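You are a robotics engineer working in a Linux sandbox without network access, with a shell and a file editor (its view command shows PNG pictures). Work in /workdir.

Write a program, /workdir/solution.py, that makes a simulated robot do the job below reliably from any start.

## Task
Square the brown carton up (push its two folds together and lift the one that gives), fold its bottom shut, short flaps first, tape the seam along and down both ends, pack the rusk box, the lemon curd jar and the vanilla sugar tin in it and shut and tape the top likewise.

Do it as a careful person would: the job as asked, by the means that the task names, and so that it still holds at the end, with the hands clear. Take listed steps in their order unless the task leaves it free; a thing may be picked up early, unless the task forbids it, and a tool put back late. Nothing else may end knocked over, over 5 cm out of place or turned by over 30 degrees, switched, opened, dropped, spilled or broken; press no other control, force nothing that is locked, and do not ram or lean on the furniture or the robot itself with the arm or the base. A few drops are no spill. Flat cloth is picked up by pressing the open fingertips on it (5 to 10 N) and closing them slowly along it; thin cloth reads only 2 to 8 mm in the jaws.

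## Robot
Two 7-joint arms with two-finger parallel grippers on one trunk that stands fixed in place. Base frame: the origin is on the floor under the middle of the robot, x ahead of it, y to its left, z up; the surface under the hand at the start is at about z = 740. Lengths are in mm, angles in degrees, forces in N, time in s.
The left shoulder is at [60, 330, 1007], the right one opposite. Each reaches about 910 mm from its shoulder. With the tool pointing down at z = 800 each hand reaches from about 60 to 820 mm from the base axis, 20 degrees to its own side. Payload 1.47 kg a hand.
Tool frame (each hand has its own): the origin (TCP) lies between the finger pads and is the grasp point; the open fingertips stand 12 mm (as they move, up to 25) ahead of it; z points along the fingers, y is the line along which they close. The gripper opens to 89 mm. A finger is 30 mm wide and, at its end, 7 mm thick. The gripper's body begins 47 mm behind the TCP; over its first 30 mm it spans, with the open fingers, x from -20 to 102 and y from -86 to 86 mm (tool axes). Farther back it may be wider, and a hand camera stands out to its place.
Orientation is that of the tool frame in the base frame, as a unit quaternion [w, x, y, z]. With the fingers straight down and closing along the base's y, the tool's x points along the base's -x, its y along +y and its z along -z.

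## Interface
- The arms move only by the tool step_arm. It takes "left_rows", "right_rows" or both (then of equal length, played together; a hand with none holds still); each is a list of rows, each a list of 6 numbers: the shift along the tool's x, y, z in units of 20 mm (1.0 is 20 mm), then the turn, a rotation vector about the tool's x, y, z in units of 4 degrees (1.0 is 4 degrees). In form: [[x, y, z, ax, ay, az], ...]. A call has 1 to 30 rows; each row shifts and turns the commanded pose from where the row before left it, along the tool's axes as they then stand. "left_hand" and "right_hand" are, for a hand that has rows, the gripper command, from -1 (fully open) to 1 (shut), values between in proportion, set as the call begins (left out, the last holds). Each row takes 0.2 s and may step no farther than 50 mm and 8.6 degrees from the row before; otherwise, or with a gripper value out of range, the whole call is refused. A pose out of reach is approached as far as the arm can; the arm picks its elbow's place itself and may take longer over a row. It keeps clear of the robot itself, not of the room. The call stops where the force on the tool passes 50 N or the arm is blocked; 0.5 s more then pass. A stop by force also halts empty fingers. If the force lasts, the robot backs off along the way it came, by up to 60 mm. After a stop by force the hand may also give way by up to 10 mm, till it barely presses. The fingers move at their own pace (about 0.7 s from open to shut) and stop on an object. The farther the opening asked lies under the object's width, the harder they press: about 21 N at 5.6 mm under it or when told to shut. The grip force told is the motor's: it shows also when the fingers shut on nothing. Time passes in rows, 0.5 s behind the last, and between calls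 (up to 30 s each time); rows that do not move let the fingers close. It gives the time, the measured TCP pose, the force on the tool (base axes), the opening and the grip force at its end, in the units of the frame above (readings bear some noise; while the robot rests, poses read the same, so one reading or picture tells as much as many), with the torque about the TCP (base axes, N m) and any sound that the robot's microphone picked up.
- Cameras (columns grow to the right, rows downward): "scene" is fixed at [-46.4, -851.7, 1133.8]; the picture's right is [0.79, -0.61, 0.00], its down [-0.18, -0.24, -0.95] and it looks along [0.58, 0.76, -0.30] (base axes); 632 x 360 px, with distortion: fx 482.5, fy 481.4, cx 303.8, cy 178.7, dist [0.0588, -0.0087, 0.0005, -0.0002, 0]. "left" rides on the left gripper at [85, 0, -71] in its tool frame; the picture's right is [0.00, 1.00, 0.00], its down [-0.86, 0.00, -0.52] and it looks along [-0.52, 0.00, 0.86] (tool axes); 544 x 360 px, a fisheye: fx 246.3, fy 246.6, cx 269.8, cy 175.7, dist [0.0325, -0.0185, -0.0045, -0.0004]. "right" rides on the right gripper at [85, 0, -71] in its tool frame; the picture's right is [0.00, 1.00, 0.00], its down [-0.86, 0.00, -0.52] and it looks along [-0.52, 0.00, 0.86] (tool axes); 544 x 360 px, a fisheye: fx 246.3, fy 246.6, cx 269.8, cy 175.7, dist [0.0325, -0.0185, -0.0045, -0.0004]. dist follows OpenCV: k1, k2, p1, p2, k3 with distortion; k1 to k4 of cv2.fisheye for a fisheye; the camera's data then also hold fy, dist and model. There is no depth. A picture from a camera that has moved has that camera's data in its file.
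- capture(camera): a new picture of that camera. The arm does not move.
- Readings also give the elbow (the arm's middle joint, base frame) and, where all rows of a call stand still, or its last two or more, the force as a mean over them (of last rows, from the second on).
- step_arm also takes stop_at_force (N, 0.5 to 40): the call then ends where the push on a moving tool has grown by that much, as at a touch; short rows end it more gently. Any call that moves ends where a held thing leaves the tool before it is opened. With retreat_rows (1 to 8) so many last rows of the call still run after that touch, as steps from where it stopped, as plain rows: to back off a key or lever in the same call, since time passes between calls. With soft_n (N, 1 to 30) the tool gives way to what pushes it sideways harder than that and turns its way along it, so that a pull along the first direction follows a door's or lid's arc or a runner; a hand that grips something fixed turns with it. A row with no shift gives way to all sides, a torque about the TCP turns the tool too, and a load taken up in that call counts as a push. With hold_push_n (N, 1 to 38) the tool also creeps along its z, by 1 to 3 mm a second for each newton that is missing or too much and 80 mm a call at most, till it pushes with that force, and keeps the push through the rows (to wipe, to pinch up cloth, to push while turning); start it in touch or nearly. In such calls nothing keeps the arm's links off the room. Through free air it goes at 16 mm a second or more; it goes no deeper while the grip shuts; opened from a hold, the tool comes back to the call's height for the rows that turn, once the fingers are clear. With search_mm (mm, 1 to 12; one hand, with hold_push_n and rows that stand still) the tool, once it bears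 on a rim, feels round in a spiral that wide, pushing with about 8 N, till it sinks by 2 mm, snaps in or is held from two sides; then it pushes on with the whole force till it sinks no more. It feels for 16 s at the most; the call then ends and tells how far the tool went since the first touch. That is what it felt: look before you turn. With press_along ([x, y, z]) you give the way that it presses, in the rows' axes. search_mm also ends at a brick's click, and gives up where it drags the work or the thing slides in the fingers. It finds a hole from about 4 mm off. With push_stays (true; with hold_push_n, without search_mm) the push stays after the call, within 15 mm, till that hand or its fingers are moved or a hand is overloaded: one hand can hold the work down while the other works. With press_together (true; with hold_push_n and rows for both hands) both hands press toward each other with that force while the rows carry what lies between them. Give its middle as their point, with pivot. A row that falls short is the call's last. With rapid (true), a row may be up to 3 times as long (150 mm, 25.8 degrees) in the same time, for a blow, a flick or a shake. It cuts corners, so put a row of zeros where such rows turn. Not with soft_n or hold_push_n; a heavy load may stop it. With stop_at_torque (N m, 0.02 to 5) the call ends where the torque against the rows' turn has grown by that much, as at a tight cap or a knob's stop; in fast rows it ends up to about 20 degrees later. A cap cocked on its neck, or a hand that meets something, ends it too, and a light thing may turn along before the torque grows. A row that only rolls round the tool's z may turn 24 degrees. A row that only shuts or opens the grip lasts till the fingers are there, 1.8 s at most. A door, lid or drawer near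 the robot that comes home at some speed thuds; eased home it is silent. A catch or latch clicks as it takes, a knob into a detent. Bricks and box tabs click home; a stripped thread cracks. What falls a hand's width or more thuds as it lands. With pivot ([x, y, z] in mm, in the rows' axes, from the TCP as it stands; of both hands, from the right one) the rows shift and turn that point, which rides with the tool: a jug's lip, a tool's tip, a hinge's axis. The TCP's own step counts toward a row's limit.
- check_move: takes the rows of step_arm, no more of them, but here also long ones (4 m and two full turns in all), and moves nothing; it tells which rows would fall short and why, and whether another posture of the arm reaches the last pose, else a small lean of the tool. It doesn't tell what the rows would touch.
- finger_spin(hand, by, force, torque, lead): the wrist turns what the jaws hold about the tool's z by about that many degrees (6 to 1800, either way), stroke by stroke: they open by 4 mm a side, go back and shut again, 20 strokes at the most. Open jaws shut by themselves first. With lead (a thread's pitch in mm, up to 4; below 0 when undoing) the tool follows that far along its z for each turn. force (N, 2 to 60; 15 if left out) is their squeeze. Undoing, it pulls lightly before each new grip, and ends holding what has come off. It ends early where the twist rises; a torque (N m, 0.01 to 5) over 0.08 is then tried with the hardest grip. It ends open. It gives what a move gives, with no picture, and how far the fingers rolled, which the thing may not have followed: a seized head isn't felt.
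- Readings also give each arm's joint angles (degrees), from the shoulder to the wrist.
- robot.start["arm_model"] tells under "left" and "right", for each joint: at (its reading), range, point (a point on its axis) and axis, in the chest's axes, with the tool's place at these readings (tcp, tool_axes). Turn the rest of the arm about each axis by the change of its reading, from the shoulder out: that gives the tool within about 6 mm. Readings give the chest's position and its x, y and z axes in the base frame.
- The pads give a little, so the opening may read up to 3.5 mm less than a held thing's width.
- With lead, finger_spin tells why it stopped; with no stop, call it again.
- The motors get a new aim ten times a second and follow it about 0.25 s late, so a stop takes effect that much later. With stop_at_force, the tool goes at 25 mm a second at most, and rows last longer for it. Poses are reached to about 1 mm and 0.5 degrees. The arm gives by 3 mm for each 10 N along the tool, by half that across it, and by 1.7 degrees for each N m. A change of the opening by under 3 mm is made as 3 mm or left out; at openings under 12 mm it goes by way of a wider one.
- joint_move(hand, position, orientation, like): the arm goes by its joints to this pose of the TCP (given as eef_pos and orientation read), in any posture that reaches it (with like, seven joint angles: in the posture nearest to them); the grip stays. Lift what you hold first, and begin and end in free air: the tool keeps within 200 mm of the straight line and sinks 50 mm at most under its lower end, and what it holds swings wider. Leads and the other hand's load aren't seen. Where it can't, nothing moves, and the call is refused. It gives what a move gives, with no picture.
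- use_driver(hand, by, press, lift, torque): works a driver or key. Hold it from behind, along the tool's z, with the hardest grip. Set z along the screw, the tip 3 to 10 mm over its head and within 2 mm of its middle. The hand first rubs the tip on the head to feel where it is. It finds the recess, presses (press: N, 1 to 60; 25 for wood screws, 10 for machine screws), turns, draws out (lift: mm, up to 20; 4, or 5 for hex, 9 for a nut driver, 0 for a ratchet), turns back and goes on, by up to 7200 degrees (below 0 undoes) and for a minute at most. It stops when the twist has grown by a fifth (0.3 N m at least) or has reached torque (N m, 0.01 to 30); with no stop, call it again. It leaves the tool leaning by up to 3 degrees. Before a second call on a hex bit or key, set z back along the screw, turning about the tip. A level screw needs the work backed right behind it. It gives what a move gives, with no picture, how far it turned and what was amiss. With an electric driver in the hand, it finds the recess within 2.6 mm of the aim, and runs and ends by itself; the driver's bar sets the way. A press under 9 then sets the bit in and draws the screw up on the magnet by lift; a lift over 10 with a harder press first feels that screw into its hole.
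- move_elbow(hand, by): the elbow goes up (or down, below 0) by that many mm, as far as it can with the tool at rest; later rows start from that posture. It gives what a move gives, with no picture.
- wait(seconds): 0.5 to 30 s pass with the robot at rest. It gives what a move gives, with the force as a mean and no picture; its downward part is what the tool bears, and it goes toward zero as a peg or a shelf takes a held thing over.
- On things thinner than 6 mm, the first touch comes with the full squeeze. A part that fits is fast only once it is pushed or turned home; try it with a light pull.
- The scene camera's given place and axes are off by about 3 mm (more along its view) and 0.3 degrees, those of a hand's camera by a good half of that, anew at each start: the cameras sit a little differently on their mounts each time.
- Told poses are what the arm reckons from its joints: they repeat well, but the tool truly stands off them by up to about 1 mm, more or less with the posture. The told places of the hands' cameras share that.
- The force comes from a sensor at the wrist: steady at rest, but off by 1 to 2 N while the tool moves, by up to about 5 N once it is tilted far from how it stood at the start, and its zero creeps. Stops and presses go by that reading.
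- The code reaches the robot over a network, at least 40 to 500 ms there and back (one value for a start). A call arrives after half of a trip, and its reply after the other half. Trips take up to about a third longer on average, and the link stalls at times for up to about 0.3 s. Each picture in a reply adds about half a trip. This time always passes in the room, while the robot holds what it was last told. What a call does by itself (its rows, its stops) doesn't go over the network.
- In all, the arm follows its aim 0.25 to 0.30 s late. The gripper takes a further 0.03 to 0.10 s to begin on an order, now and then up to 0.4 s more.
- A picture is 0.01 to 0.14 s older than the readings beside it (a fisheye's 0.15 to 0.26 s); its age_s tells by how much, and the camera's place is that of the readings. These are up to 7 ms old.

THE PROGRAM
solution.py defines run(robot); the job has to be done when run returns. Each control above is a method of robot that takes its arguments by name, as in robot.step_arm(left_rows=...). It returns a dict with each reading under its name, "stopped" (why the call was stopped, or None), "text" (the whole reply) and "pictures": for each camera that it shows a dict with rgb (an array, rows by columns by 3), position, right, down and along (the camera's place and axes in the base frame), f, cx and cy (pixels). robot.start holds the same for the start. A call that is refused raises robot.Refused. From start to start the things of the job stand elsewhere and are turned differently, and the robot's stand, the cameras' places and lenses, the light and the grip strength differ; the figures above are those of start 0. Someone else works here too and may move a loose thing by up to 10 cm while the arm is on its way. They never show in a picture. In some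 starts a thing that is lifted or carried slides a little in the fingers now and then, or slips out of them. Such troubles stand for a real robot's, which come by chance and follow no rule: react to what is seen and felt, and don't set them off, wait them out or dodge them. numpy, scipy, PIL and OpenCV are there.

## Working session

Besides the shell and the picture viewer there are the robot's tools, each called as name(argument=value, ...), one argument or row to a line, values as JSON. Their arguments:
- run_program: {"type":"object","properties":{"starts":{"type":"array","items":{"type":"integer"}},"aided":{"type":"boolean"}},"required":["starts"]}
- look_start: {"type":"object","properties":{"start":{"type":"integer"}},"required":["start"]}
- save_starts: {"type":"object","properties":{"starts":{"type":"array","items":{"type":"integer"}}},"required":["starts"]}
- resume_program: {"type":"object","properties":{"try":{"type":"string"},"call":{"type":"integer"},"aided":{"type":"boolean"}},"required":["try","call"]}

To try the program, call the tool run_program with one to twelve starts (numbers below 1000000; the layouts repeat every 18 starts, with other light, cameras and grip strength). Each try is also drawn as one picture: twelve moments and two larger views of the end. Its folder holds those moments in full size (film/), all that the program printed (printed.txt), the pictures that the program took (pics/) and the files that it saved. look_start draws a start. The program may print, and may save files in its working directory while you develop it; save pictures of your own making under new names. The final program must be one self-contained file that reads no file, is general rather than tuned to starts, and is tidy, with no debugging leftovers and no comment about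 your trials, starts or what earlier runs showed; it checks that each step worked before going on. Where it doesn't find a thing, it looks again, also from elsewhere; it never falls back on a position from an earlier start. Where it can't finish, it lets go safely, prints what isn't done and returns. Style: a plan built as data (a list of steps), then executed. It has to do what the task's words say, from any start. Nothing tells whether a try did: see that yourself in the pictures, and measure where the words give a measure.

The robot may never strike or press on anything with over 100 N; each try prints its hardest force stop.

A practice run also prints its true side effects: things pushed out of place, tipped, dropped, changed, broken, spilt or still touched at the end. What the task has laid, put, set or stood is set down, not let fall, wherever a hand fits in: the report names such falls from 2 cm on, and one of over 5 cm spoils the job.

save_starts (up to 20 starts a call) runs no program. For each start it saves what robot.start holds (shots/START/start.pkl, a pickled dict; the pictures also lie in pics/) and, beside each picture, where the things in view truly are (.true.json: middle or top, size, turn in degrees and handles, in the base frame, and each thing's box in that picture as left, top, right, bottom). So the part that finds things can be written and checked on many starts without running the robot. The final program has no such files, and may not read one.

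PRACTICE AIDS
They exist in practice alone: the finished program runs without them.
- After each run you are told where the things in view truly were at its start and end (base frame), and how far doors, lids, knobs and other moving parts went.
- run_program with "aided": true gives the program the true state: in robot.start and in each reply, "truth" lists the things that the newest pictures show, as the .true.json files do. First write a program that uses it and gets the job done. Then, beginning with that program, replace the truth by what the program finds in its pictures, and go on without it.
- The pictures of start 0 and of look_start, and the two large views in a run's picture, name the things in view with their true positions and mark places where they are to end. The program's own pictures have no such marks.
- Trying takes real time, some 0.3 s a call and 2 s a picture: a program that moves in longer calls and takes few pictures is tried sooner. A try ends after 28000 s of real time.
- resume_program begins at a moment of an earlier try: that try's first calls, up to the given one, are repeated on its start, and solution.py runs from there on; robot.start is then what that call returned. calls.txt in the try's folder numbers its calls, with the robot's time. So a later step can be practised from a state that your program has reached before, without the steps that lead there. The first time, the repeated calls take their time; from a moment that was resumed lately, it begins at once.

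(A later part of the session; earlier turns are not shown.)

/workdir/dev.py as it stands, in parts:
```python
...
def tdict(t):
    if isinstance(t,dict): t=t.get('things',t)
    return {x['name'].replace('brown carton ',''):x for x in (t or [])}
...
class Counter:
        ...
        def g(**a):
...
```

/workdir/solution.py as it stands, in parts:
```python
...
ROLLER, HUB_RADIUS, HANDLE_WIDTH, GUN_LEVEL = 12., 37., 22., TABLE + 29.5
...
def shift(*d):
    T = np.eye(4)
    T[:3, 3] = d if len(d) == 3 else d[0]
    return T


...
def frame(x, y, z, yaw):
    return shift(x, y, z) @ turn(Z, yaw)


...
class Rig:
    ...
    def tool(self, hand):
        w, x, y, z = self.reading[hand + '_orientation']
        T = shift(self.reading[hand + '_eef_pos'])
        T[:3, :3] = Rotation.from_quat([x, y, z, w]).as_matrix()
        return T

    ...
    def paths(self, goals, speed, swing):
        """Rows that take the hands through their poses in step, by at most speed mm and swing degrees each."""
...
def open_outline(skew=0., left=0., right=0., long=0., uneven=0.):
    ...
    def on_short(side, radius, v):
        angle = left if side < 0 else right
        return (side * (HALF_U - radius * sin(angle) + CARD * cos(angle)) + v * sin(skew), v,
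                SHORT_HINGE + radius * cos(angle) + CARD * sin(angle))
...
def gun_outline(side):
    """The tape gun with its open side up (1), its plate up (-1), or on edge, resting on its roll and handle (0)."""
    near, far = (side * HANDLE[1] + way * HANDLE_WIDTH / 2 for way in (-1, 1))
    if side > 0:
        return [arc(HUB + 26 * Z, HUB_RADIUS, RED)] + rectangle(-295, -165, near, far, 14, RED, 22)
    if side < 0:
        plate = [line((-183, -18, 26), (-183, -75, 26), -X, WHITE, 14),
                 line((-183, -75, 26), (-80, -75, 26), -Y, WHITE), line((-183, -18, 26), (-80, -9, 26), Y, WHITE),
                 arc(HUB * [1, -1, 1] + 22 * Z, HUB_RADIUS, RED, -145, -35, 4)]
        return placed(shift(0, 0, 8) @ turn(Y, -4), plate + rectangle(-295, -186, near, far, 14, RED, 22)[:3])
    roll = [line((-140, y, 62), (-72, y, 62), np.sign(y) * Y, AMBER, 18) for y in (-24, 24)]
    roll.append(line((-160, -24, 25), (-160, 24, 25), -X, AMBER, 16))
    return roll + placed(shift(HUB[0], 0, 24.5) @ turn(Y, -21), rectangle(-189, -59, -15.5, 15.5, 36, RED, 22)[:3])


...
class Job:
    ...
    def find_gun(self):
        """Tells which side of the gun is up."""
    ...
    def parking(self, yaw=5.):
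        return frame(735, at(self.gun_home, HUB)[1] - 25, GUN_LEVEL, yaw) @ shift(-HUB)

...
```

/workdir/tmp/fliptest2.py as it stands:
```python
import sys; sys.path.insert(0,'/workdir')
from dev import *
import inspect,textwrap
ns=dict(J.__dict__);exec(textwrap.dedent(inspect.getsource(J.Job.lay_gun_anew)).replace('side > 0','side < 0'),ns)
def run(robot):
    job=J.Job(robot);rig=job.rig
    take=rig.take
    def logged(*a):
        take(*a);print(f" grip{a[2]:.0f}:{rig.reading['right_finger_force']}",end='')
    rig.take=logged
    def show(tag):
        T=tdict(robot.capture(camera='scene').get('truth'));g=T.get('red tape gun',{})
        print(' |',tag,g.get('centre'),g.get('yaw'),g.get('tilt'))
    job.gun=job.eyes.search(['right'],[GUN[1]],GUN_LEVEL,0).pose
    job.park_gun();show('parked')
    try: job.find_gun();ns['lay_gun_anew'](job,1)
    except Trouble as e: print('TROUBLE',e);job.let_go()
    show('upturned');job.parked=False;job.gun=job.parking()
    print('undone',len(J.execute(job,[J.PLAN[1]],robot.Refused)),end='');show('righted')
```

run_program(
  starts=[2000,2001,2002,2003,2005,2006,2007,2008],
  aided=true,
)

```text
start 2000: the program ran to its end; ended at 238 s after 110 calls; force stops 0; side effects: none; picture: runs/080_start2000/film.png
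truly, at the start (base frame, mm): brown carton middle [417.0, -209.0, 742.0], turned -94.0 degrees; rusk box middle [420.0, 157.0, 770.0], turned 4.0 degrees; brown carton inside top [372.0, -206.0, 818.0], turned -94.0 degrees; lemon curd jar middle [411.0, 67.0, 772.0], turned 1.0 degrees; vanilla sugar tin middle [433.0, -23.0, 770.0], turned 1.0 degrees; brown carton back top flap middle [495.0, -365.0, 751.0], turned to 0.0 degrees (shut 90.0, open 0.0); brown carton back wall middle [406.0, -358.0, 751.0], turned to 178.0 degrees (shut 90.0, open 0.0); gift board middle [421.0, 67.0, 745.0], turned 1.0 degrees; brown carton back bottom flap middle [317.0, -352.0, 751.0], turned to 0.0 degrees (shut 90.0, open 0.0); red tape gun middle [440.0, -554.0, 769.0], turned -3.0 degrees; brown carton front top flap middle [505.0, -215.0, 742.0], turned to 0.0 degrees (shut 90.0, open 0.0); brown carton left top flap middle [504.0, -180.0, 748.0], turned to 0.0 degrees (shut 90.0, open 0.0); brown carton left wall middle [419.0, -174.0, 748.0], turned to 2.0 degrees (shut 90.0, open 0.0); brown carton front bottom flap middle [328.0, -202.0, 742.0], turned to 0.0 degrees (shut 90.0, open 0.0); brown carton left bottom flap middle [334.0, -168.0, 748.0], turned to 0.0 degrees (shut 90.0, open 0.0); carton leaflet middle [828.0, -35.0, 873.0], turned -94.0 degrees
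truly, at the end (base frame, mm): brown carton middle [417.0, -209.0, 742.0], turned -94.0 degrees; rusk box middle [420.0, 157.0, 770.0], turned 4.0 degrees; brown carton inside top [372.0, -206.0, 818.0], turned -94.0 degrees; lemon curd jar middle [411.0, 67.0, 772.0], turned 1.0 degrees; vanilla sugar tin middle [433.0, -23.0, 770.0], turned 1.0 degrees; brown carton back wall middle [406.0, -358.0, 751.0], turned to 178.0 degrees (shut 90.0, open 0.0); brown carton back top flap middle [495.0, -365.0, 751.0], turned to 0.0 degrees (shut 90.0, open 0.0); brown carton back bottom flap middle [317.0, -352.0, 751.0], turned to 0.0 degrees (shut 90.0, open 0.0); brown carton front top flap middle [505.0, -215.0, 742.0], turned to 0.0 degrees (shut 90.0, open 0.0); brown carton front bottom flap middle [328.0, -202.0, 742.0], turned to 0.0 degrees (shut 90.0, open 0.0); brown carton left wall middle [419.0, -174.0, 748.0], turned to 2.0 degrees (shut 90.0, open 0.0); red tape gun middle [701.0, -698.0, 767.0], turned 109.0 degrees; brown carton left top flap middle [504.0, -180.0, 748.0], turned to 0.0 degrees (shut 90.0, open 0.0); brown carton left bottom flap middle [334.0, -168.0, 748.0], turned to 0.0 degrees (shut 90.0, open 0.0)
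truly, parts that move: brown carton back top flap turns from 90 (shut) to 0 (open) degrees: 0 at the start, 0 to 0 on the way, 0 at the end; brown carton back wall turns from 90 (shut) to 0 (open) degrees: 178 at the start, 178 to 178 on the way, 178 at the end; brown carton back bottom flap turns from 90 (shut) to 0 (open) degrees: 0 at the start, 0 to 0 on the way, 0 at the end; brown carton front top flap turns from 90 (shut) to 0 (open) degrees: 0 at the start, 0 to 0 on the way, 0 at the end; brown carton left top flap turns from 90 (shut) to 0 (open) degrees: 0 at the start, 0 to 0 on the way, 0 at the end; brown carton left wall turns from 90 (shut) to 0 (open) degrees: 2 at the start, 2 to 2 on the way, 2 at the end; brown carton front bottom flap turns from 90 (shut) to 0 (open) degrees: 0 at the start, 0 to 0 on the way, 0 at the end; brown carton left bottom flap turns from 90 (shut) to 0 (open) degrees: 0 at the start, 0 to 0 on the way, 0 at the end
 grip0:26.0 | parked [698.0, -582.0, 769.0] 5.0 0
 grip17:15.1TROUBLE the right hand fell short by 97 mm and 8 degrees
 | upturned [701.0, -698.0, 767.0] 109.0 176
Could not move the tape gun out of the way: the right hand fell short by 57 mm and 0 degrees.
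Could not move the tape gun out of the way: the right hand fell short by 59 mm and 0 degrees.
Could not move the tape gun out of the way: the right hand fell short by 58 mm and 0 degrees.
Could not move the tape gun out of the way: the right hand fell short by 57 mm and 0 degrees.
Could not move the tape gun out of the way: the right hand fell short by 59 mm and 0 degrees.
undone 1 | righted [701.0, -698.0, 767.0] 109.0 176

start 2001: the program ran to its end; ended at 362 s after 165 calls; force stops 0; side effects: none; picture: runs/080_start2001/film.png
truly, at the start (base frame, mm): brown carton middle [421.0, -54.0, 742.0], turned -94.0 degrees; rusk box middle [457.0, 310.0, 770.0], turned -50.0 degrees; brown carton inside top [376.0, -51.0, 818.0], turned -94.0 degrees; lemon curd jar middle [379.0, 264.0, 772.0], turned -53.0 degrees; vanilla sugar tin middle [319.0, 193.0, 770.0], turned -53.0 degrees; gift board middle [385.0, 256.0, 745.0], turned -53.0 degrees; brown carton left wall middle [423.0, -19.0, 748.0], turned to 2.0 degrees (shut 90.0, open 0.0); brown carton left bottom flap middle [338.0, -13.0, 748.0], turned to 0.0 degrees (shut 90.0, open 0.0); brown carton front bottom flap middle [332.0, -48.0, 742.0], turned to 0.0 degrees (shut 90.0, open 0.0); brown carton left top flap middle [508.0, -25.0, 748.0], turned to 0.0 degrees (shut 90.0, open 0.0); brown carton front top flap middle [509.0, -60.0, 742.0], turned to 0.0 degrees (shut 90.0, open 0.0); brown carton back wall middle [411.0, -204.0, 751.0], turned to 178.0 degrees (shut 90.0, open 0.0); brown carton back bottom flap middle [322.0, -198.0, 751.0], turned to 0.0 degrees (shut 90.0, open 0.0); carton leaflet middle [736.0, 146.0, 873.0], turned -97.0 degrees; brown carton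 back top flap middle [499.0, -209.0, 751.0], turned to 0.0 degrees (shut 90.0, open 0.0)
truly, at the end (base frame, mm): brown carton middle [421.0, -54.0, 742.0], turned -94.0 degrees; rusk box middle [457.0, 310.0, 770.0], turned -50.0 degrees; brown carton inside top [376.0, -51.0, 818.0], turned -94.0 degrees; lemon curd jar middle [379.0, 264.0, 772.0], turned -53.0 degrees; vanilla sugar tin middle [319.0, 193.0, 770.0], turned -53.0 degrees; checked napkin middle [525.0, -694.0, 758.0], its own corners [[562.0, -661.0, 741.0], [621.0, -752.0, 741.0], [537.0, -791.0, 741.0], [395.0, -585.0, 741.0]], 28% lying open; gift board middle [385.0, 256.0, 745.0], turned -53.0 degrees; brown carton right wall middle [408.0, -239.0, 744.0], turned to 2.0 degrees (shut 90.0, open 0.0); brown carton right top flap middle [493.0, -244.0, 744.0], turned to -0.0 degrees (shut 90.0, open 0.0); brown carton right bottom flap middle [324.0, -233.0, 744.0], turned to -0.0 degrees (shut 90.0, open 0.0); brown carton back wall middle [411.0, -204.0, 751.0], turned to 178.0 degrees (shut 90.0, open 0.0); brown carton back top flap middle [499.0, -209.0, 751.0], turned to 0.0 degrees (shut 90.0, open 0.0); brown carton back bottom flap middle [322.0, -198.0, 751.0], turned to 0.0 degrees (shut 90.0, open 0.0)
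truly, parts that move: brown carton left wall turns from 90 (shut) to 0 (open) degrees: 2 at the start, 2 to 2 on the way, 2 at the end; brown carton left bottom flap turns from 90 (shut) to 0 (open) degrees: 0 at the start, 0 to 0 on the way, 0 at the end; brown carton front bottom flap turns from 90 (shut) to 0 (open) degrees: 0 at the start, 0 to 0 on the way, 0 at the end; brown carton left top flap turns from 90 (shut) to 0 (open) degrees: 0 at the start, 0 to 0 on the way, 0 at the end; brown carton front top flap turns from 90 (shut) to 0 (open) degrees: 0 at the start, 0 to 0 on the way, 0 at the end; brown carton back wall turns from 90 (shut) to 0 (open) degrees: 178 at the start, 178 to 178 on the way, 178 at the end; brown carton back bottom flap turns from 90 (shut) to 0 (open) degrees: 0 at the start, 0 to 0 on the way, 0 at the end; brown carton back top flap turns from 90 (shut) to 0 (open) degrees: 0 at the start, 0 to 0 on the way, 0 at the end
 grip0:27.5 | parked [697.0, -471.0, 769.0] 5.0 0
 grip17:16.5TROUBLE the right hand fell short by 28 mm and 2 degrees
 | upturned [687.0, -580.0, 767.0] 120.0 176
 grip17:16.6Could not move the tape gun out of the way: the right hand fell short by 86 mm and 0 degrees.
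While letting go: the right hand fell short by 28 mm and 0 degrees.
 grip17:16.4Could not move the tape gun out of the way: the right hand fell short by 78 mm and 0 degrees.
While letting go: the right hand fell short by 15 mm and 0 degrees.
Could not move the tape gun out of the way: the right hand fell short by 147 mm and 1 degrees.
Could not move the tape gun out of the way: the right hand fell short by 147 mm and 0 degrees.
Could not move the tape gun out of the way: the right hand fell short by 147 mm and 0 degrees.
undone 1 | righted None None None

start 2002: the program ran to its end; ended at 273 s after 120 calls; force stops 0; side effects: tape gun on the floor; picture: runs/080_start2002/film.png
truly, at the start (base frame, mm): brown carton middle [508.0, -181.0, 742.0], turned -66.0 degrees; rusk box middle [490.0, 55.0, 770.0], turned 127.0 degrees; brown carton inside top [467.0, -199.0, 818.0], turned -66.0 degrees; lemon curd jar middle [571.0, 96.0, 772.0], turned 124.0 degrees; vanilla sugar tin middle [635.0, 163.0, 770.0], turned 124.0 degrees; gift board middle [565.0, 105.0, 745.0], turned 124.0 degrees; brown carton left bottom flap middle [416.0, -183.0, 748.0], turned to 0.0 degrees (shut 90.0, open 0.0); brown carton front bottom flap middle [427.0, -217.0, 742.0], turned to 0.0 degrees (shut 90.0, open 0.0); brown carton left wall middle [494.0, -149.0, 748.0], turned to 2.0 degrees (shut 90.0, open 0.0); brown carton left top flap middle [572.0, -115.0, 748.0], turned to 0.0 degrees (shut 90.0, open 0.0); brown carton back bottom flap middle [487.0, -354.0, 751.0], turned to 0.0 degrees (shut 90.0, open 0.0); brown carton front top flap middle [590.0, -146.0, 742.0], turned to 0.0 degrees (shut 90.0, open 0.0); brown carton back wall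 middle [568.0, -319.0, 751.0], turned to 178.0 degrees (shut 90.0, open 0.0); brown carton right bottom flap middle [504.0, -385.0, 744.0], turned to -0.0 degrees (shut 90.0, open 0.0); brown carton back top flap middle [649.0, -283.0, 751.0], turned to 0.0 degrees (shut 90.0, open 0.0); carton leaflet middle [919.0, -12.0, 873.0], turned -107.0 degrees
truly, at the end (base frame, mm): brown carton middle [508.0, -181.0, 742.0], turned -66.0 degrees; rusk box middle [490.0, 55.0, 770.0], turned 127.0 degrees; brown carton inside top [467.0, -199.0, 819.0], turned -66.0 degrees; lemon curd jar middle [571.0, 96.0, 772.0], turned 124.0 degrees; vanilla sugar tin middle [635.0, 163.0, 770.0], turned 124.0 degrees; brown carton right bottom flap middle [504.0, -385.0, 744.0], turned to -0.2 degrees (shut 90.0, open 0.0); brown carton back bottom flap middle [487.0, -354.0, 751.0], turned to 0.6 degrees (shut 90.0, open 0.0); brown carton back wall middle [568.0, -319.0, 751.0], turned to 178.0 degrees (shut 90.0, open 0.0); brown carton front bottom flap middle [427.0, -217.0, 742.0], turned to 0.0 degrees (shut 90.0, open 0.0); brown carton left bottom flap middle [416.0, -183.0, 748.0], turned to 0.0 degrees (shut 90.0, open 0.0); brown carton right top flap middle [660.0, -317.0, 744.0], turned to -0.0 degrees (shut 90.0, open 0.0); brown carton back top flap middle [649.0, -283.0, 751.0], turned to 0.0 degrees (shut 90.0, open 0.0)
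truly, parts that move: brown carton left bottom flap turns from 90 (shut) to 0 (open) degrees: 0 at the start, 0 to 0 on the way, 0 at the end; brown carton front bottom flap turns from 90 (shut) to 0 (open) degrees: 0 at the start, 0 to 0 on the way, 0 at the end; brown carton left wall turns from 90 (shut) to 0 (open) degrees: 2 at the start, 2 to 2 on the way, 2 at the end; brown carton left top flap turns from 90 (shut) to 0 (open) degrees: 0 at the start, 0 to 0 on the way, 0 at the end; brown carton back bottom flap turns from 90 (shut) to 0 (open) degrees: 0 at the start, 0 to 0.6 on the way, 0.6 at the end; brown carton front top flap turns from 90 (shut) to 0 (open) degrees: 0 at the start, 0 to 0 on the way, 0 at the end; brown carton back wall turns from 90 (shut) to 0 (open) degrees: 178 at the start, 178 to 178 on the way, 178 at the end; brown carton right bottom flap turns from 90 (shut) to 0 (open) degrees: -0 at the start, -0.2 to -0 on the way, -0.2 at the end
 grip0:28.6 | parked [696.0, -620.0, 769.0] 5.0 0
 grip17:16.0TROUBLE the right hand fell short by 15 mm and 1 degrees
 | upturned [420.0, -491.0, 904.0] -1.0 80
Could not move the tape gun out of the way: a hand met something on its way.
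Could not move the tape gun out of the way: a hand met something on its way.
Could not move the tape gun out of the way: a hand met something on its way.
Could not move the tape gun out of the way: a hand met something on its way.
Could not move the tape gun out of the way: the tape gun is nowhere to be seen.
undone 1 | righted None None None

start 2003: the program ran to its end; ended at 367 s after 194 calls; force stops 0; side effects: none; picture: runs/080_start2003/film.png
truly, at the start (base frame, mm): brown carton middle [516.0, -166.0, 742.0], turned -79.0 degrees; rusk box middle [466.0, 81.0, 770.0], turned 164.0 degrees; brown carton inside top [473.0, -175.0, 818.0], turned -79.0 degrees; lemon curd jar middle [504.0, 163.0, 772.0], turned 161.0 degrees; vanilla sugar tin middle [515.0, 254.0, 770.0], turned 161.0 degrees; gift board middle [495.0, 166.0, 745.0], turned 161.0 degrees; brown carton left bottom flap middle [426.0, -148.0, 748.0], turned to 0.0 degrees (shut 90.0, open 0.0); brown carton front bottom flap middle [429.0, -183.0, 742.0], turned to 0.0 degrees (shut 90.0, open 0.0); brown carton left wall middle [510.0, -132.0, 748.0], turned to 2.0 degrees (shut 90.0, open 0.0); brown carton back bottom flap middle [458.0, -330.0, 751.0], turned to 0.0 degrees (shut 90.0, open 0.0); brown carton back wall middle [545.0, -313.0, 751.0], turned to 178.0 degrees (shut 90.0, open 0.0); brown carton left top flap middle [593.0, -116.0, 748.0], turned to 0.0 degrees (shut 90.0, open 0.0); carton leaflet middle [787.0, 82.0, 873.0], turned -74.0 degrees; brown carton front top flap middle [604.0, -149.0, 742.0], turned to 0.0 degrees (shut 90.0, open 0.0); brown carton back top flap middle [632.0, -297.0, 751.0], turned to 0.0 degrees (shut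 90.0, open 0.0); red tape gun middle [439.0, -541.0, 769.0], turned 8.0 degrees
truly, at the end (base frame, mm): brown carton middle [516.0, -166.0, 742.0], turned -79.0 degrees; rusk box middle [466.0, 81.0, 770.0], turned 164.0 degrees; brown carton inside top [473.0, -175.0, 818.0], turned -79.0 degrees; lemon curd jar middle [504.0, 163.0, 772.0], turned 161.0 degrees; vanilla sugar tin middle [515.0, 254.0, 770.0], turned 161.0 degrees; brown carton back bottom flap middle [458.0, -330.0, 751.0], turned to 0.0 degrees (shut 90.0, open 0.0); brown carton right wall middle [552.0, -348.0, 744.0], turned to 2.0 degrees (shut 90.0, open 0.0); brown carton back wall middle [545.0, -313.0, 751.0], turned to 178.0 degrees (shut 90.0, open 0.0); brown carton right top flap middle [635.0, -332.0, 744.0], turned to -0.0 degrees (shut 90.0, open 0.0); brown carton back top flap middle [632.0, -297.0, 751.0], turned to 0.0 degrees (shut 90.0, open 0.0); brown carton front bottom flap middle [429.0, -183.0, 742.0], turned to 0.0 degrees (shut 90.0, open 0.0); checked napkin middle [575.0, -794.0, 758.0], its own corners [[612.0, -761.0, 741.0], [671.0, -852.0, 741.0], [587.0, -891.0, 741.0], [445.0, -685.0, 741.0]], 28% lying open; gift board middle [495.0, 166.0, 745.0], turned 161.0 degrees
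truly, parts that move: brown carton left bottom flap turns from 90 (shut) to 0 (open) degrees: 0 at the start, 0 to 0 on the way, 0 at the end; brown carton front bottom flap turns from 90 (shut) to 0 (open) degrees: 0 at the start, 0 to 0 on the way, 0 at the end; brown carton left wall turns from 90 (shut) to 0 (open) degrees: 2 at the start, 2 to 2 on the way, 2 at the end; brown carton back bottom flap turns from 90 (shut) to 0 (open) degrees: 0 at the start, 0 to 0 on the way, 0 at the end; brown carton back wall turns from 90 (shut) to 0 (open) degrees: 178 at the start, 178 to 178 on the way, 178 at the end; brown carton left top flap turns from 90 (shut) to 0 (open) degrees: 0 at the start, 0 to 0 on the way, 0 at the end; brown carton front top flap turns from 90 (shut) to 0 (open) degrees: 0 at the start, 0 to 0 on the way, 0 at the end; brown carton back top flap turns from 90 (shut) to 0 (open) degrees: 0 at the start, 0 to 0 on the way, 0 at the end
 grip0:28.3 | parked [697.0, -563.0, 769.0] 5.0 0
 grip17:16.5TROUBLE the right hand fell short by 119 mm and 3 degrees
 | upturned None None None
Could not move the tape gun out of the way: the tape gun is nowhere to be seen.
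Could not move the tape gun out of the way: the tape gun is nowhere to be seen.
Could not move the tape gun out of the way: the tape gun is nowhere to be seen.
Could not move the tape gun out of the way: the tape gun is nowhere to be seen.
Could not move the tape gun out of the way: the tape gun is nowhere to be seen.
undone 1 | righted None None None

start 2005: the program ran to its end; ended at 167 s after 73 calls; force stops 0; side effects: none; picture: runs/080_start2005/film.png
truly, at the start (base frame, mm): brown carton middle [426.0, -73.0, 742.0], turned -110.0 degrees; rusk box middle [342.0, 162.0, 770.0], turned 156.0 degrees; brown carton inside top [384.0, -57.0, 818.0], turned -110.0 degrees; lemon curd jar middle [392.0, 238.0, 772.0], turned 153.0 degrees; vanilla sugar tin middle [415.0, 327.0, 770.0], turned 153.0 degrees; brown carton left wall middle [438.0, -40.0, 748.0], turned to 2.0 degrees (shut 90.0, open 0.0); brown carton left top flap middle [518.0, -69.0, 748.0], turned to 0.0 degrees (shut 90.0, open 0.0); brown carton front top flap middle [509.0, -103.0, 742.0], turned to 0.0 degrees (shut 90.0, open 0.0); brown carton left bottom flap middle [359.0, -10.0, 748.0], turned to 0.0 degrees (shut 90.0, open 0.0); brown carton back wall middle [374.0, -213.0, 751.0], turned to 178.0 degrees (shut 90.0, open 0.0); brown carton front bottom flap middle [343.0, -42.0, 742.0], turned to 0.0 degrees (shut 90.0, open 0.0); brown carton back top flap middle [458.0, -244.0, 751.0], turned to 0.0 degrees (shut 90.0, open 0.0); brown carton back bottom flap middle [291.0, -182.0, 751.0], turned to 0.0 degrees (shut 90.0, open 0.0); gift board middle [383.0, 242.0, 745.0], turned 153.0 degrees; red tape gun middle [424.0, -430.0, 769.0],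 turned -1.0 degrees; carton leaflet middle [762.0, 159.0, 873.0], turned -89.0 degrees
truly, at the end (base frame, mm): brown carton middle [426.0, -73.0, 742.0], turned -110.0 degrees; rusk box middle [342.0, 162.0, 770.0], turned 156.0 degrees; brown carton inside top [384.0, -57.0, 818.0], turned -110.0 degrees; lemon curd jar middle [392.0, 238.0, 772.0], turned 153.0 degrees; vanilla sugar tin middle [415.0, 327.0, 770.0], turned 153.0 degrees; red tape gun middle [696.0, -456.0, 769.0], turned 5.0 degrees; checked napkin middle [524.0, -697.0, 755.0], its own corners [[562.0, -661.0, 741.0], [624.0, -751.0, 741.0], [538.0, -792.0, 741.0], [381.0, -596.0, 741.0]], 28% lying open; brown carton right top flap middle [442.0, -276.0, 744.0], turned to -0.0 degrees (shut 90.0, open 0.0); brown carton back top flap middle [458.0, -244.0, 751.0], turned to 0.0 degrees (shut 90.0, open 0.0); gift board middle [383.0, 242.0, 745.0], turned 153.0 degrees; brown carton back wall middle [374.0, -213.0, 751.0], turned to 178.0 degrees (shut 90.0, open 0.0); brown carton front top flap middle [509.0, -103.0, 742.0], turned to 0.0 degrees (shut 90.0, open 0.0); carton leaflet middle [762.0, 159.0, 873.0], turned -89.0 degrees; brown carton left top flap middle [518.0, -69.0, 748.0], turned to 0.0 degrees (shut 90.0, open 0.0); brown carton left bottom flap middle [359.0, -10.0, 748.0], turned to 0.0 degrees (shut 90.0, open 0.0)
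truly, parts that move: brown carton left wall turns from 90 (shut) to 0 (open) degrees: 2 at the start, 2 to 2 on the way, 2 at the end; brown carton left top flap turns from 90 (shut) to 0 (open) degrees: 0 at the start, 0 to 0 on the way, 0 at the end; brown carton front top flap turns from 90 (shut) to 0 (open) degrees: 0 at the start, 0 to 0 on the way, 0 at the end; brown carton left bottom flap turns from 90 (shut) to 0 (open) degrees: 0 at the start, 0 to 0 on the way, 0 at the end; brown carton back wall turns from 90 (shut) to 0 (open) degrees: 178 at the start, 178 to 178 on the way, 178 at the end; brown carton front bottom flap turns from 90 (shut) to 0 (open) degrees: 0 at the start, 0 to 0 on the way, 0 at the end; brown carton back top flap turns from 90 (shut) to 0 (open) degrees: 0 at the start, 0 to 0 on the way, 0 at the end; brown carton back bottom flap turns from 90 (shut) to 0 (open) degrees: 0 at the start, 0 to 0 on the way, 0 at the end
 grip0:23.1 | parked [695.0, -456.0, 769.0] 5.0 0
 grip17:11.4 | upturned [542.0, -607.0, 770.0] -165.0 2
 grip17:11.4 grip0:22.4undone 0 | righted [696.0, -456.0, 769.0] 5.0 0

start 2006: the program ran to its end; ended at 202 s after 75 calls; force stops 0; side effects: none; picture: runs/080_start2006/film.png
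truly, at the start (base frame, mm): brown carton middle [498.0, -124.0, 742.0], turned -121.0 degrees; rusk box middle [620.0, 194.0, 770.0], turned -90.0 degrees; brown carton inside top [460.0, -100.0, 818.0], turned -121.0 degrees; lemon curd jar middle [531.0, 210.0, 772.0], turned -93.0 degrees; vanilla sugar tin middle [440.0, 195.0, 770.0], turned -93.0 degrees; brown carton front bottom flap middle [422.0, -77.0, 742.0], turned to 0.0 degrees (shut 90.0, open 0.0); brown carton left wall middle [516.0, -94.0, 748.0], turned to 2.0 degrees (shut 90.0, open 0.0); brown carton left bottom flap middle [444.0, -49.0, 748.0], turned to 0.0 degrees (shut 90.0, open 0.0); brown carton back wall middle [420.0, -252.0, 751.0], turned to 178.0 degrees (shut 90.0, open 0.0); brown carton back bottom flap middle [344.0, -205.0, 751.0], turned to 0.0 degrees (shut 90.0, open 0.0); brown carton front top flap middle [574.0, -170.0, 742.0], turned to 0.0 degrees (shut 90.0, open 0.0); brown carton left top flap middle [589.0, -138.0, 748.0], turned to 0.0 degrees (shut 90.0, open 0.0); brown carton back top flap middle [496.0, -298.0, 751.0], turned to 0.0 degrees (shut 90.0, open 0.0); gift board middle [530.0, 200.0, 745.0], turned -93.0 degrees; red tape gun middle [538.0, -469.0, 769.0], turned 8.0 degrees
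truly, at the end (base frame, mm): brown carton middle [498.0, -124.0, 742.0], turned -121.0 degrees; rusk box middle [620.0, 194.0, 770.0], turned -90.0 degrees; brown carton inside top [460.0, -100.0, 818.0], turned -121.0 degrees; lemon curd jar middle [531.0, 210.0, 772.0], turned -93.0 degrees; vanilla sugar tin middle [440.0, 195.0, 770.0], turned -93.0 degrees; red tape gun middle [696.0, -490.0, 769.0], turned 5.0 degrees; checked napkin middle [625.0, -744.0, 758.0], its own corners [[662.0, -711.0, 741.0], [721.0, -802.0, 741.0], [637.0, -841.0, 741.0], [495.0, -635.0, 741.0]], 28% lying open; brown carton right top flap middle [474.0, -326.0, 744.0], turned to -0.0 degrees (shut 90.0, open 0.0); brown carton back top flap middle [496.0, -298.0, 751.0], turned to 0.0 degrees (shut 90.0, open 0.0); gift board middle [530.0, 200.0, 745.0], turned -93.0 degrees; brown carton back wall middle [420.0, -252.0, 751.0], turned to 178.0 degrees (shut 90.0, open 0.0); brown carton front top flap middle [574.0, -170.0, 742.0], turned to 0.0 degrees (shut 90.0, open 0.0); brown carton left bottom flap middle [444.0, -49.0, 748.0], turned to 0.0 degrees (shut 90.0, open 0.0); brown carton left top flap middle [589.0, -138.0, 748.0], turned to 0.0 degrees (shut 90.0, open 0.0); brown carton front bottom flap middle [422.0, -77.0, 742.0], turned to 0.0 degrees (shut 90.0, open 0.0); brown carton left wall middle [516.0, -94.0, 748.0], turned to 2.0 degrees (shut 90.0, open 0.0)
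truly, parts that move: brown carton front bottom flap turns from 90 (shut) to 0 (open) degrees: 0 at the start, 0 to 0 on the way, 0 at the end; brown carton left wall turns from 90 (shut) to 0 (open) degrees: 2 at the start, 2 to 2 on the way, 2 at the end; brown carton left bottom flap turns from 90 (shut) to 0 (open) degrees: 0 at the start, 0 to 0 on the way, 0 at the end; brown carton back wall turns from 90 (shut) to 0 (open) degrees: 178 at the start, 178 to 178 on the way, 178 at the end; brown carton back bottom flap turns from 90 (shut) to 0 (open) degrees: 0 at the start, 0 to 0 on the way, 0 at the end; brown carton front top flap turns from 90 (shut) to 0 (open) degrees: 0 at the start, 0 to 0 on the way, 0 at the end; brown carton left top flap turns from 90 (shut) to 0 (open) degrees: 0 at the start, 0 to 0 on the way, 0 at the end; brown carton back top flap turns from 90 (shut) to 0 (open) degrees: 0 at the start, 0 to 0 on the way, 0 at the end
 grip0:20.5 | parked [696.0, -489.0, 769.0] 5.0 0
 grip17:12.0 | upturned [543.0, -641.0, 770.0] -166.0 1
 grip17:12.8 grip0:20.7undone 0 | righted [696.0, -490.0, 769.0] 5.0 0

start 2007: the program ran to its end; ended at 283 s after 123 calls; force stops 0; side effects: none; picture: runs/080_start2007/film.png
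truly, at the start (base frame, mm): brown carton middle [382.0, -175.0, 742.0], turned -83.0 degrees; rusk box middle [475.0, 64.0, 770.0], turned -84.0 degrees; brown carton inside top [338.0, -181.0, 818.0], turned -83.0 degrees; lemon curd jar middle [384.0, 69.0, 772.0], turned -87.0 degrees; vanilla sugar tin middle [296.0, 45.0, 770.0], turned -87.0 degrees; gift board middle [385.0, 59.0, 745.0], turned -87.0 degrees; brown carton back top flap middle [490.0, -313.0, 751.0], turned to 0.0 degrees (shut 90.0, open 0.0); brown carton back wall middle [402.0, -324.0, 751.0], turned to 178.0 degrees (shut 90.0, open 0.0); brown carton left top flap middle [462.0, -130.0, 748.0], turned to 0.0 degrees (shut 90.0, open 0.0); red tape gun middle [380.0, -574.0, 769.0], turned 11.0 degrees; brown carton left wall middle [378.0, -140.0, 748.0], turned to 2.0 degrees (shut 90.0, open 0.0); carton leaflet middle [733.0, -15.0, 873.0], turned -73.0 degrees; brown carton back bottom flap middle [314.0, -335.0, 751.0], turned to 0.0 degrees (shut 90.0, open 0.0); brown carton front top flap middle [470.0, -164.0, 742.0], turned to 0.0 degrees (shut 90.0, open 0.0); brown carton left bottom flap middle [294.0, -151.0, 748.0], turned to 0.0 degrees (shut 90.0, open 0.0); brown carton front bottom flap middle [294.0, -187.0, 742.0], turned to 0.0 degrees (shut 90.0, open 0.0)
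truly, at the end (base frame, mm): brown carton middle [382.0, -175.0, 742.0], turned -83.0 degrees; rusk box middle [475.0, 64.0, 770.0], turned -84.0 degrees; brown carton inside top [338.0, -181.0, 818.0], turned -83.0 degrees; lemon curd jar middle [384.0, 69.0, 772.0], turned -87.0 degrees; vanilla sugar tin middle [296.0, 45.0, 770.0], turned -87.0 degrees; brown carton back wall middle [402.0, -324.0, 751.0], turned to 178.0 degrees (shut 90.0, open 0.0); brown carton back bottom flap middle [314.0, -335.0, 751.0], turned to 0.0 degrees (shut 90.0, open 0.0); brown carton right top flap middle [490.0, -348.0, 744.0], turned to -0.0 degrees (shut 90.0, open 0.0); brown carton back top flap middle [490.0, -313.0, 751.0], turned to 0.0 degrees (shut 90.0, open 0.0); brown carton front bottom flap middle [294.0, -187.0, 742.0], turned to 0.0 degrees (shut 90.0, open 0.0); brown carton front top flap middle [470.0, -164.0, 742.0], turned to 0.0 degrees (shut 90.0, open 0.0)
truly, parts that move: brown carton back top flap turns from 90 (shut) to 0 (open) degrees: 0 at the start, 0 to 0 on the way, 0 at the end; brown carton back wall turns from 90 (shut) to 0 (open) degrees: 178 at the start, 178 to 178 on the way, 178 at the end; brown carton left top flap turns from 90 (shut) to 0 (open) degrees: 0 at the start, 0 to 0 on the way, 0 at the end; brown carton left wall turns from 90 (shut) to 0 (open) degrees: 2 at the start, 2 to 2 on the way, 2 at the end; brown carton back bottom flap turns from 90 (shut) to 0 (open) degrees: 0 at the start, 0 to 0 on the way, 0 at the end; brown carton front top flap turns from 90 (shut) to 0 (open) degrees: 0 at the start, 0 to 0 on the way, 0 at the end; brown carton left bottom flap turns from 90 (shut) to 0 (open) degrees: 0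 at the start, 0 to 0 on the way, 0 at the end; brown carton front bottom flap turns from 90 (shut) to 0 (open) degrees: 0 at the start, 0 to 0 on the way, 0 at the end
 grip0:27.6 | parked [693.0, -594.0, 769.0] 5.0 0
 grip17:16.4TROUBLE the right hand fell short by 74 mm and 17 degrees
 | upturned None None None
Could not move the tape gun out of the way: the right hand fell short by 180 mm and 0 degrees.
Could not move the tape gun out of the way: the right hand fell short by 179 mm and 0 degrees.
Could not move the tape gun out of the way: the right hand fell short by 180 mm and 0 degrees.
Could not move the tape gun out of the way: the right hand fell short by 180 mm and 0 degrees.
Could not move the tape gun out of the way: the right hand fell short by 180 mm and 0 degrees.
undone 1 | righted None None None

start 2008: the program ran to its end; ended at 260 s after 117 calls; force stops 0; side effects: none; picture: runs/080_start2008/film.png
truly, at the start (base frame, mm): brown carton middle [459.0, -179.0, 742.0], turned -95.0 degrees; rusk box middle [599.0, 102.0, 770.0], turned -80.0 degrees; brown carton inside top [415.0, -175.0, 818.0], turned -95.0 degrees; lemon curd jar middle [508.0, 101.0, 772.0], turned -83.0 degrees; vanilla sugar tin middle [421.0, 70.0, 770.0], turned -83.0 degrees; brown carton back top flap middle [534.0, -337.0, 751.0], turned to 0.0 degrees (shut 90.0, open 0.0); brown carton front top flap middle [548.0, -187.0, 742.0], turned to 0.0 degrees (shut 90.0, open 0.0); brown carton back wall middle [446.0, -329.0, 751.0], turned to 178.0 degrees (shut 90.0, open 0.0); brown carton left top flap middle [547.0, -152.0, 748.0], turned to 0.0 degrees (shut 90.0, open 0.0); gift board middle [510.0, 91.0, 745.0], turned -83.0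 degrees; brown carton left wall middle [462.0, -144.0, 748.0], turned to 2.0 degrees (shut 90.0, open 0.0); brown carton back bottom flap middle [357.0, -321.0, 751.0], turned to 0.0 degrees (shut 90.0, open 0.0); brown carton front bottom flap middle [371.0, -171.0, 742.0], turned to 0.0 degrees (shut 90.0, open 0.0); brown carton left bottom flap middle [378.0, -137.0, 748.0], turned to 0.0 degrees (shut 90.0, open 0.0); red tape gun middle [418.0, -563.0, 769.0], turned 0.0 degrees; carton leaflet middle [813.0, 23.0, 873.0], turned -93.0 degrees
truly, at the end (base frame, mm): brown carton middle [459.0, -179.0, 742.0], turned -95.0 degrees; rusk box middle [599.0, 102.0, 770.0], turned -80.0 degrees; brown carton inside top [415.0, -175.0, 818.0], turned -95.0 degrees; lemon curd jar middle [508.0, 101.0, 772.0], turned -83.0 degrees; vanilla sugar tin middle [421.0, 70.0, 770.0], turned -83.0 degrees; brown carton back wall middle [446.0, -329.0, 751.0], turned to 178.0 degrees (shut 90.0, open 0.0); brown carton back bottom flap middle [357.0, -321.0, 751.0], turned to 0.0 degrees (shut 90.0, open 0.0); brown carton back top flap middle [534.0, -337.0, 751.0], turned to 0.0 degrees (shut 90.0, open 0.0); red tape gun middle [723.0, -592.0, 767.0], turned -125.0 degrees; brown carton front bottom flap middle [371.0, -171.0, 742.0], turned to 0.0 degrees (shut 90.0, open 0.0)
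truly, parts that move: brown carton back top flap turns from 90 (shut) to 0 (open) degrees: 0 at the start, 0 to 0 on the way, 0 at the end; brown carton front top flap turns from 90 (shut) to 0 (open) degrees: 0 at the start, 0 to 0 on the way, 0 at the end; brown carton back wall turns from 90 (shut) to 0 (open) degrees: 178 at the start, 178 to 178 on the way, 178 at the end; brown carton left top flap turns from 90 (shut) to 0 (open) degrees: 0 at the start, 0 to 0 on the way, 0 at the end; brown carton left wall turns from 90 (shut) to 0 (open) degrees: 2 at the start, 2 to 2 on the way, 2 at the end; brown carton back bottom flap turns from 90 (shut) to 0 (open) degrees: 0 at the start, 0 to 0 on the way, 0 at the end; brown carton front bottom flap turns from 90 (shut) to 0 (open) degrees: 0 at the start, 0 to 0 on the way, 0 at the end; brown carton left bottom flap turns from 90 (shut) to 0 (open) degrees: 0 at the start, 0 to 0 on the way, 0 at the end
 grip0:27.9 | parked [698.0, -586.0, 769.0] 5.0 0
 grip17:16.6TROUBLE the right hand fell short by 79 mm and 14 degrees
 | upturned [723.0, -592.0, 767.0] -125.0 176
Could not move the tape gun out of the way: the right hand fell short by 35 mm and 0 degrees.
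Could not move the tape gun out of the way: the right hand fell short by 30 mm and 1 degrees.
Could not move the tape gun out of the way: the right hand fell short by 32 mm and 1 degrees.
Could not move the tape gun out of the way: the right hand fell short by 32 mm and 0 degrees.
Could not move the tape gun out of the way: the right hand fell short by 32 mm and 0 degrees.
undone 1 | righted [723.0, -592.0, 767.0] -125.0 176
```

```bash
cd /workdir && cp keep/job_076.py solution.py
```

```text
(no output)
```

View /workdir/runs/080_start2005/film.png

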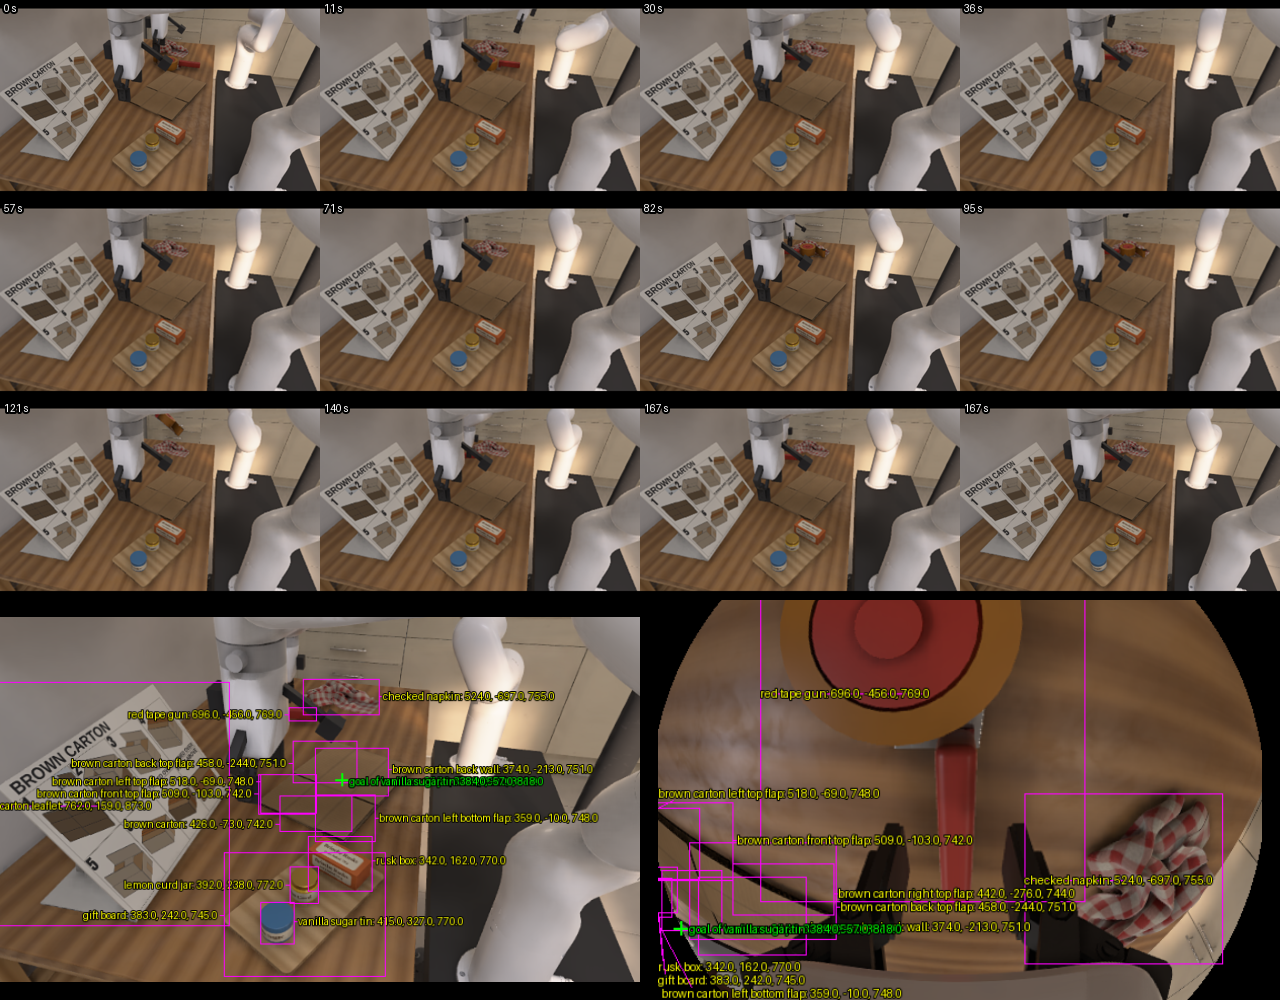

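```bash
cd /workdir; cat runs/080_start2005/calls.txt | awk '{printf "%s:%s:%s ",$1,$2,substr($4,1,4)}'; echo; cat runs/080_start2000/calls.txt | head -40| awk '{printf "%s:%s:%s ",$1,$2,substr($4,1,4)}'; echo; sed -n 1,40p kin.py; sed -n 1,30p lay.py
```

```text
1:5.9:step 2:6.9:wait 3:7.0:capt 4:9.2:step 5:11.3:step 6:12.3:wait 7:12.4:capt 8:15.3:step 9:18.7:step 10:19.8:wait 11:19.8:capt 12:22.9:step 13:24.1:step 14:28.9:step 15:30.1:step 16:31.1:step 17:31.2:capt 18:34.2:step 19:36.2:step 20:37.3:wait 21:37.4:capt 22:40.0:step 23:43.4:step 24:44.5:wait 25:44.5:capt 26:47.6:step 27:49.4:step 28:56.9:step 29:57.7:step 30:64.3:step 31:71.0:step 32:76.0:step 33:78.6:step 34:79.6:step 35:81.5:step 36:81.5:capt 37:88.0:step 38:90.0:step 39:91.1:wait 40:91.1:capt 41:94.6:step 42:96.6:step 43:97.7:wait 44:97.7:capt 45:104.0:step 46:105.1:move 47:108.5:step 48:109.6:wait 49:109.6:capt 50:112.8:step 51:114.5:step 52:121.4:step 53:123.1:step 54:129.6:step 55:136.2:step 56:140.4:step 57:142.2:step 58:143.4:step 59:145.2:step 60:148.7:step 61:150.7:step 62:151.8:wait 63:151.8:capt 64:154.4:step 65:157.8:step 66:158.8:wait 67:158.9:capt 68:162.0:step 69:163.2:step 70:164.8:step 71:165.8:step 72:166.8:step 73:166.9:capt 
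1:5.8:step 2:6.9:wait 3:6.9:capt 4:9.3:step 5:10.7:move 6:12.8:step 7:13.9:wait 8:14.0:capt 9:16.8:step 10:20.2:step 11:21.3:wait 12:21.3:capt 13:24.5:step 14:25.6:step 15:31.0:step 16:32.8:step 17:33.9:step 18:33.9:capt 19:36.8:step 20:38.8:step 21:39.8:wait 22:39.9:capt 23:42.7:step 24:46.1:step 25:47.1:wait 26:47.2:capt 27:50.2:step 28:52.0:step 29:58.5:step 30:60.1:step 31:66.7:step 32:69.3:step 33:73.3:step 34:74.3:step 35:76.9:step 36:78.7:step 37:79.4:step 38:85.2:step 39:86.5:step 40:91.7:step 
from core import *
class Arm:
    def __init__(s,start,h):
        m=start['arm_model'][h];s.h=h
        C=shift(start['chest position']);C[:3,:3]=np.array(start['chest axes']).T
        s.q0=np.array(m['at']);s.lim=np.array(m['range']);s.pt=at(C,np.array(m['point']));s.ax=np.array(m['axis'])@C[:3,:3].T
        s.ax/=np.linalg.norm(s.ax,axis=1)[:,None]
        T=shift(m['tcp']);T[:3,:3]=Rot.from_matrix(np.array(m['tool_axes']).T).as_matrix();s.T0=C@T
        s.K=[np.cross(np.eye(3),a) for a in s.ax]
    def fk(s,q):
        R=np.eye(3);t=np.zeros(3);P=np.zeros((7,3));A=np.zeros((7,3))
        for i,a in enumerate(np.radians(q-s.q0)):
            P[i]=R@s.pt[i]+t;A[i]=R@s.ax[i];K=s.K[i]
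            R=R@(np.eye(3)+np.sin(a)*K+(1-np.cos(a))*K@K);t=P[i]-R@s.pt[i]
        M=shift(t);M[:3,:3]=R
        return M@s.T0,P,A
    def ik(s,T,q,it=60,lift=0):
        q=np.array(q,float)
        for k in range(it):
            F,P,A=s.fk(q)
            e=np.r_[(T[:3,3]-F[:3,3])/300,Rot.from_matrix(T[:3,:3]@F[:3,:3].T).as_rotvec()]
            if np.linalg.norm(e)<1e-3 and (not lift or k>it-10): break
            J=np.vstack([np.cross(A,F[:3,3]-P).T/300,A.T])
            Ji=J.T@np.linalg.inv(J@J.T+1e-3*np.eye(6));d=Ji@e
            if lift and k<=it-10:
                gz=np.r_[np.cross(A[:3],P[3]-P[:3])[:,2]/300,np.zeros(4)];d+=(np.eye(7)-Ji@J)@gz*lift
            d*=min(1,0.3/np.abs(d).max())
            q=np.clip(q+np.degrees(d),s.lim[:,0]+2,s.lim[:,1]-2)
        return q,gap(s.fk(q)[0],T)
import json,pickle,numpy as np
from core import *
def things(s):
    T={}
    for c in ['scene','left','right']:
        for t in json.load(open(f'/workdir/shots/{s}/pics/000_{c}.true.json'))['things']: T[t['name']]=t
    return T
def fr(t,z=740): return shift(*t['centre'][:2],z)@turn(Z,t['yaw'])
_FOOT={1:(655,190,727,-219),9:(597,167,704,-212),4:(859,206,790,-199),6:(800,389,677,-2),8:(863,295,695,-73),10:(726,254,705,-182),14:(701,394,713,-15),16:(707,166,773,-264)}
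_things=things
def things(s):
    T=_things(s)
    if 'carton leaflet' not in T and s in _FOOT:
        a,b=np.array(_FOOT[s][:2],float),np.array(_FOOT[s][2:],float);u=(b-a)/np.linalg.norm(b-a);c=(a+b)/2+90*np.array([-u[1],u[0]])
        T['carton leaflet']=dict(centre=[*c,873],yaw=np.degrees(np.arctan2(u[1],u[0])))
    return T
```

```bash
cd /workdir && cat > tmp/fliptest.py <<'E'
import sys; sys.path.insert(0,'/workdir')
from dev import *
import inspect,textwrap
ns=dict(J.__dict__);exec(textwrap.dedent(inspect.getsource(J.Job.lay_gun_anew)).replace('side > 0','side < 0'),ns)
def run(robot):
    job=J.Job(robot)
    job.gun_home=frame(424,-430,GUN_LEVEL,-1)@shift(141.5,-50.5,0);job.borrowed=True
    job.gun=job.parking()
    rig=job.rig
    def show(tag):
        T=tdict(robot.capture(camera='scene').get('truth'));T.update(tdict(robot.capture(camera='right').get('truth')));g=T.get('red tape gun',{})
        r=rig.reading;h='right'
        print(tag,f"{np.array(r[h+'_eef_pos']).round()} F{np.array(r[h+'_force'])} M{[round(x,2) for x in r[h+'_ft_torque']]} f{r[h+'_finger_force']} z{(rig.tool(h)[:3,2]*100).round()}",'|',g.get('centre'),g.get('yaw'),g.get('tilt'),(r['stopped'] or '')[:30])
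    side=job.find_gun()
    play=rig.play
    def slow(paths,grips,**o):
        p=paths['right'];k=0
        if not rig.holds or o: return play(paths,grips,**o)
        while k<len(p):
            play({'right':p[k:k+10]},grips);k+=10;show(f'{k}/{len(p)}')
        return False
    rig.play=slow
    ns['lay_gun_anew'](job,side)
    show('end')
E
cp tmp/fliptest.py solution.py
```

```text
(no output)
```

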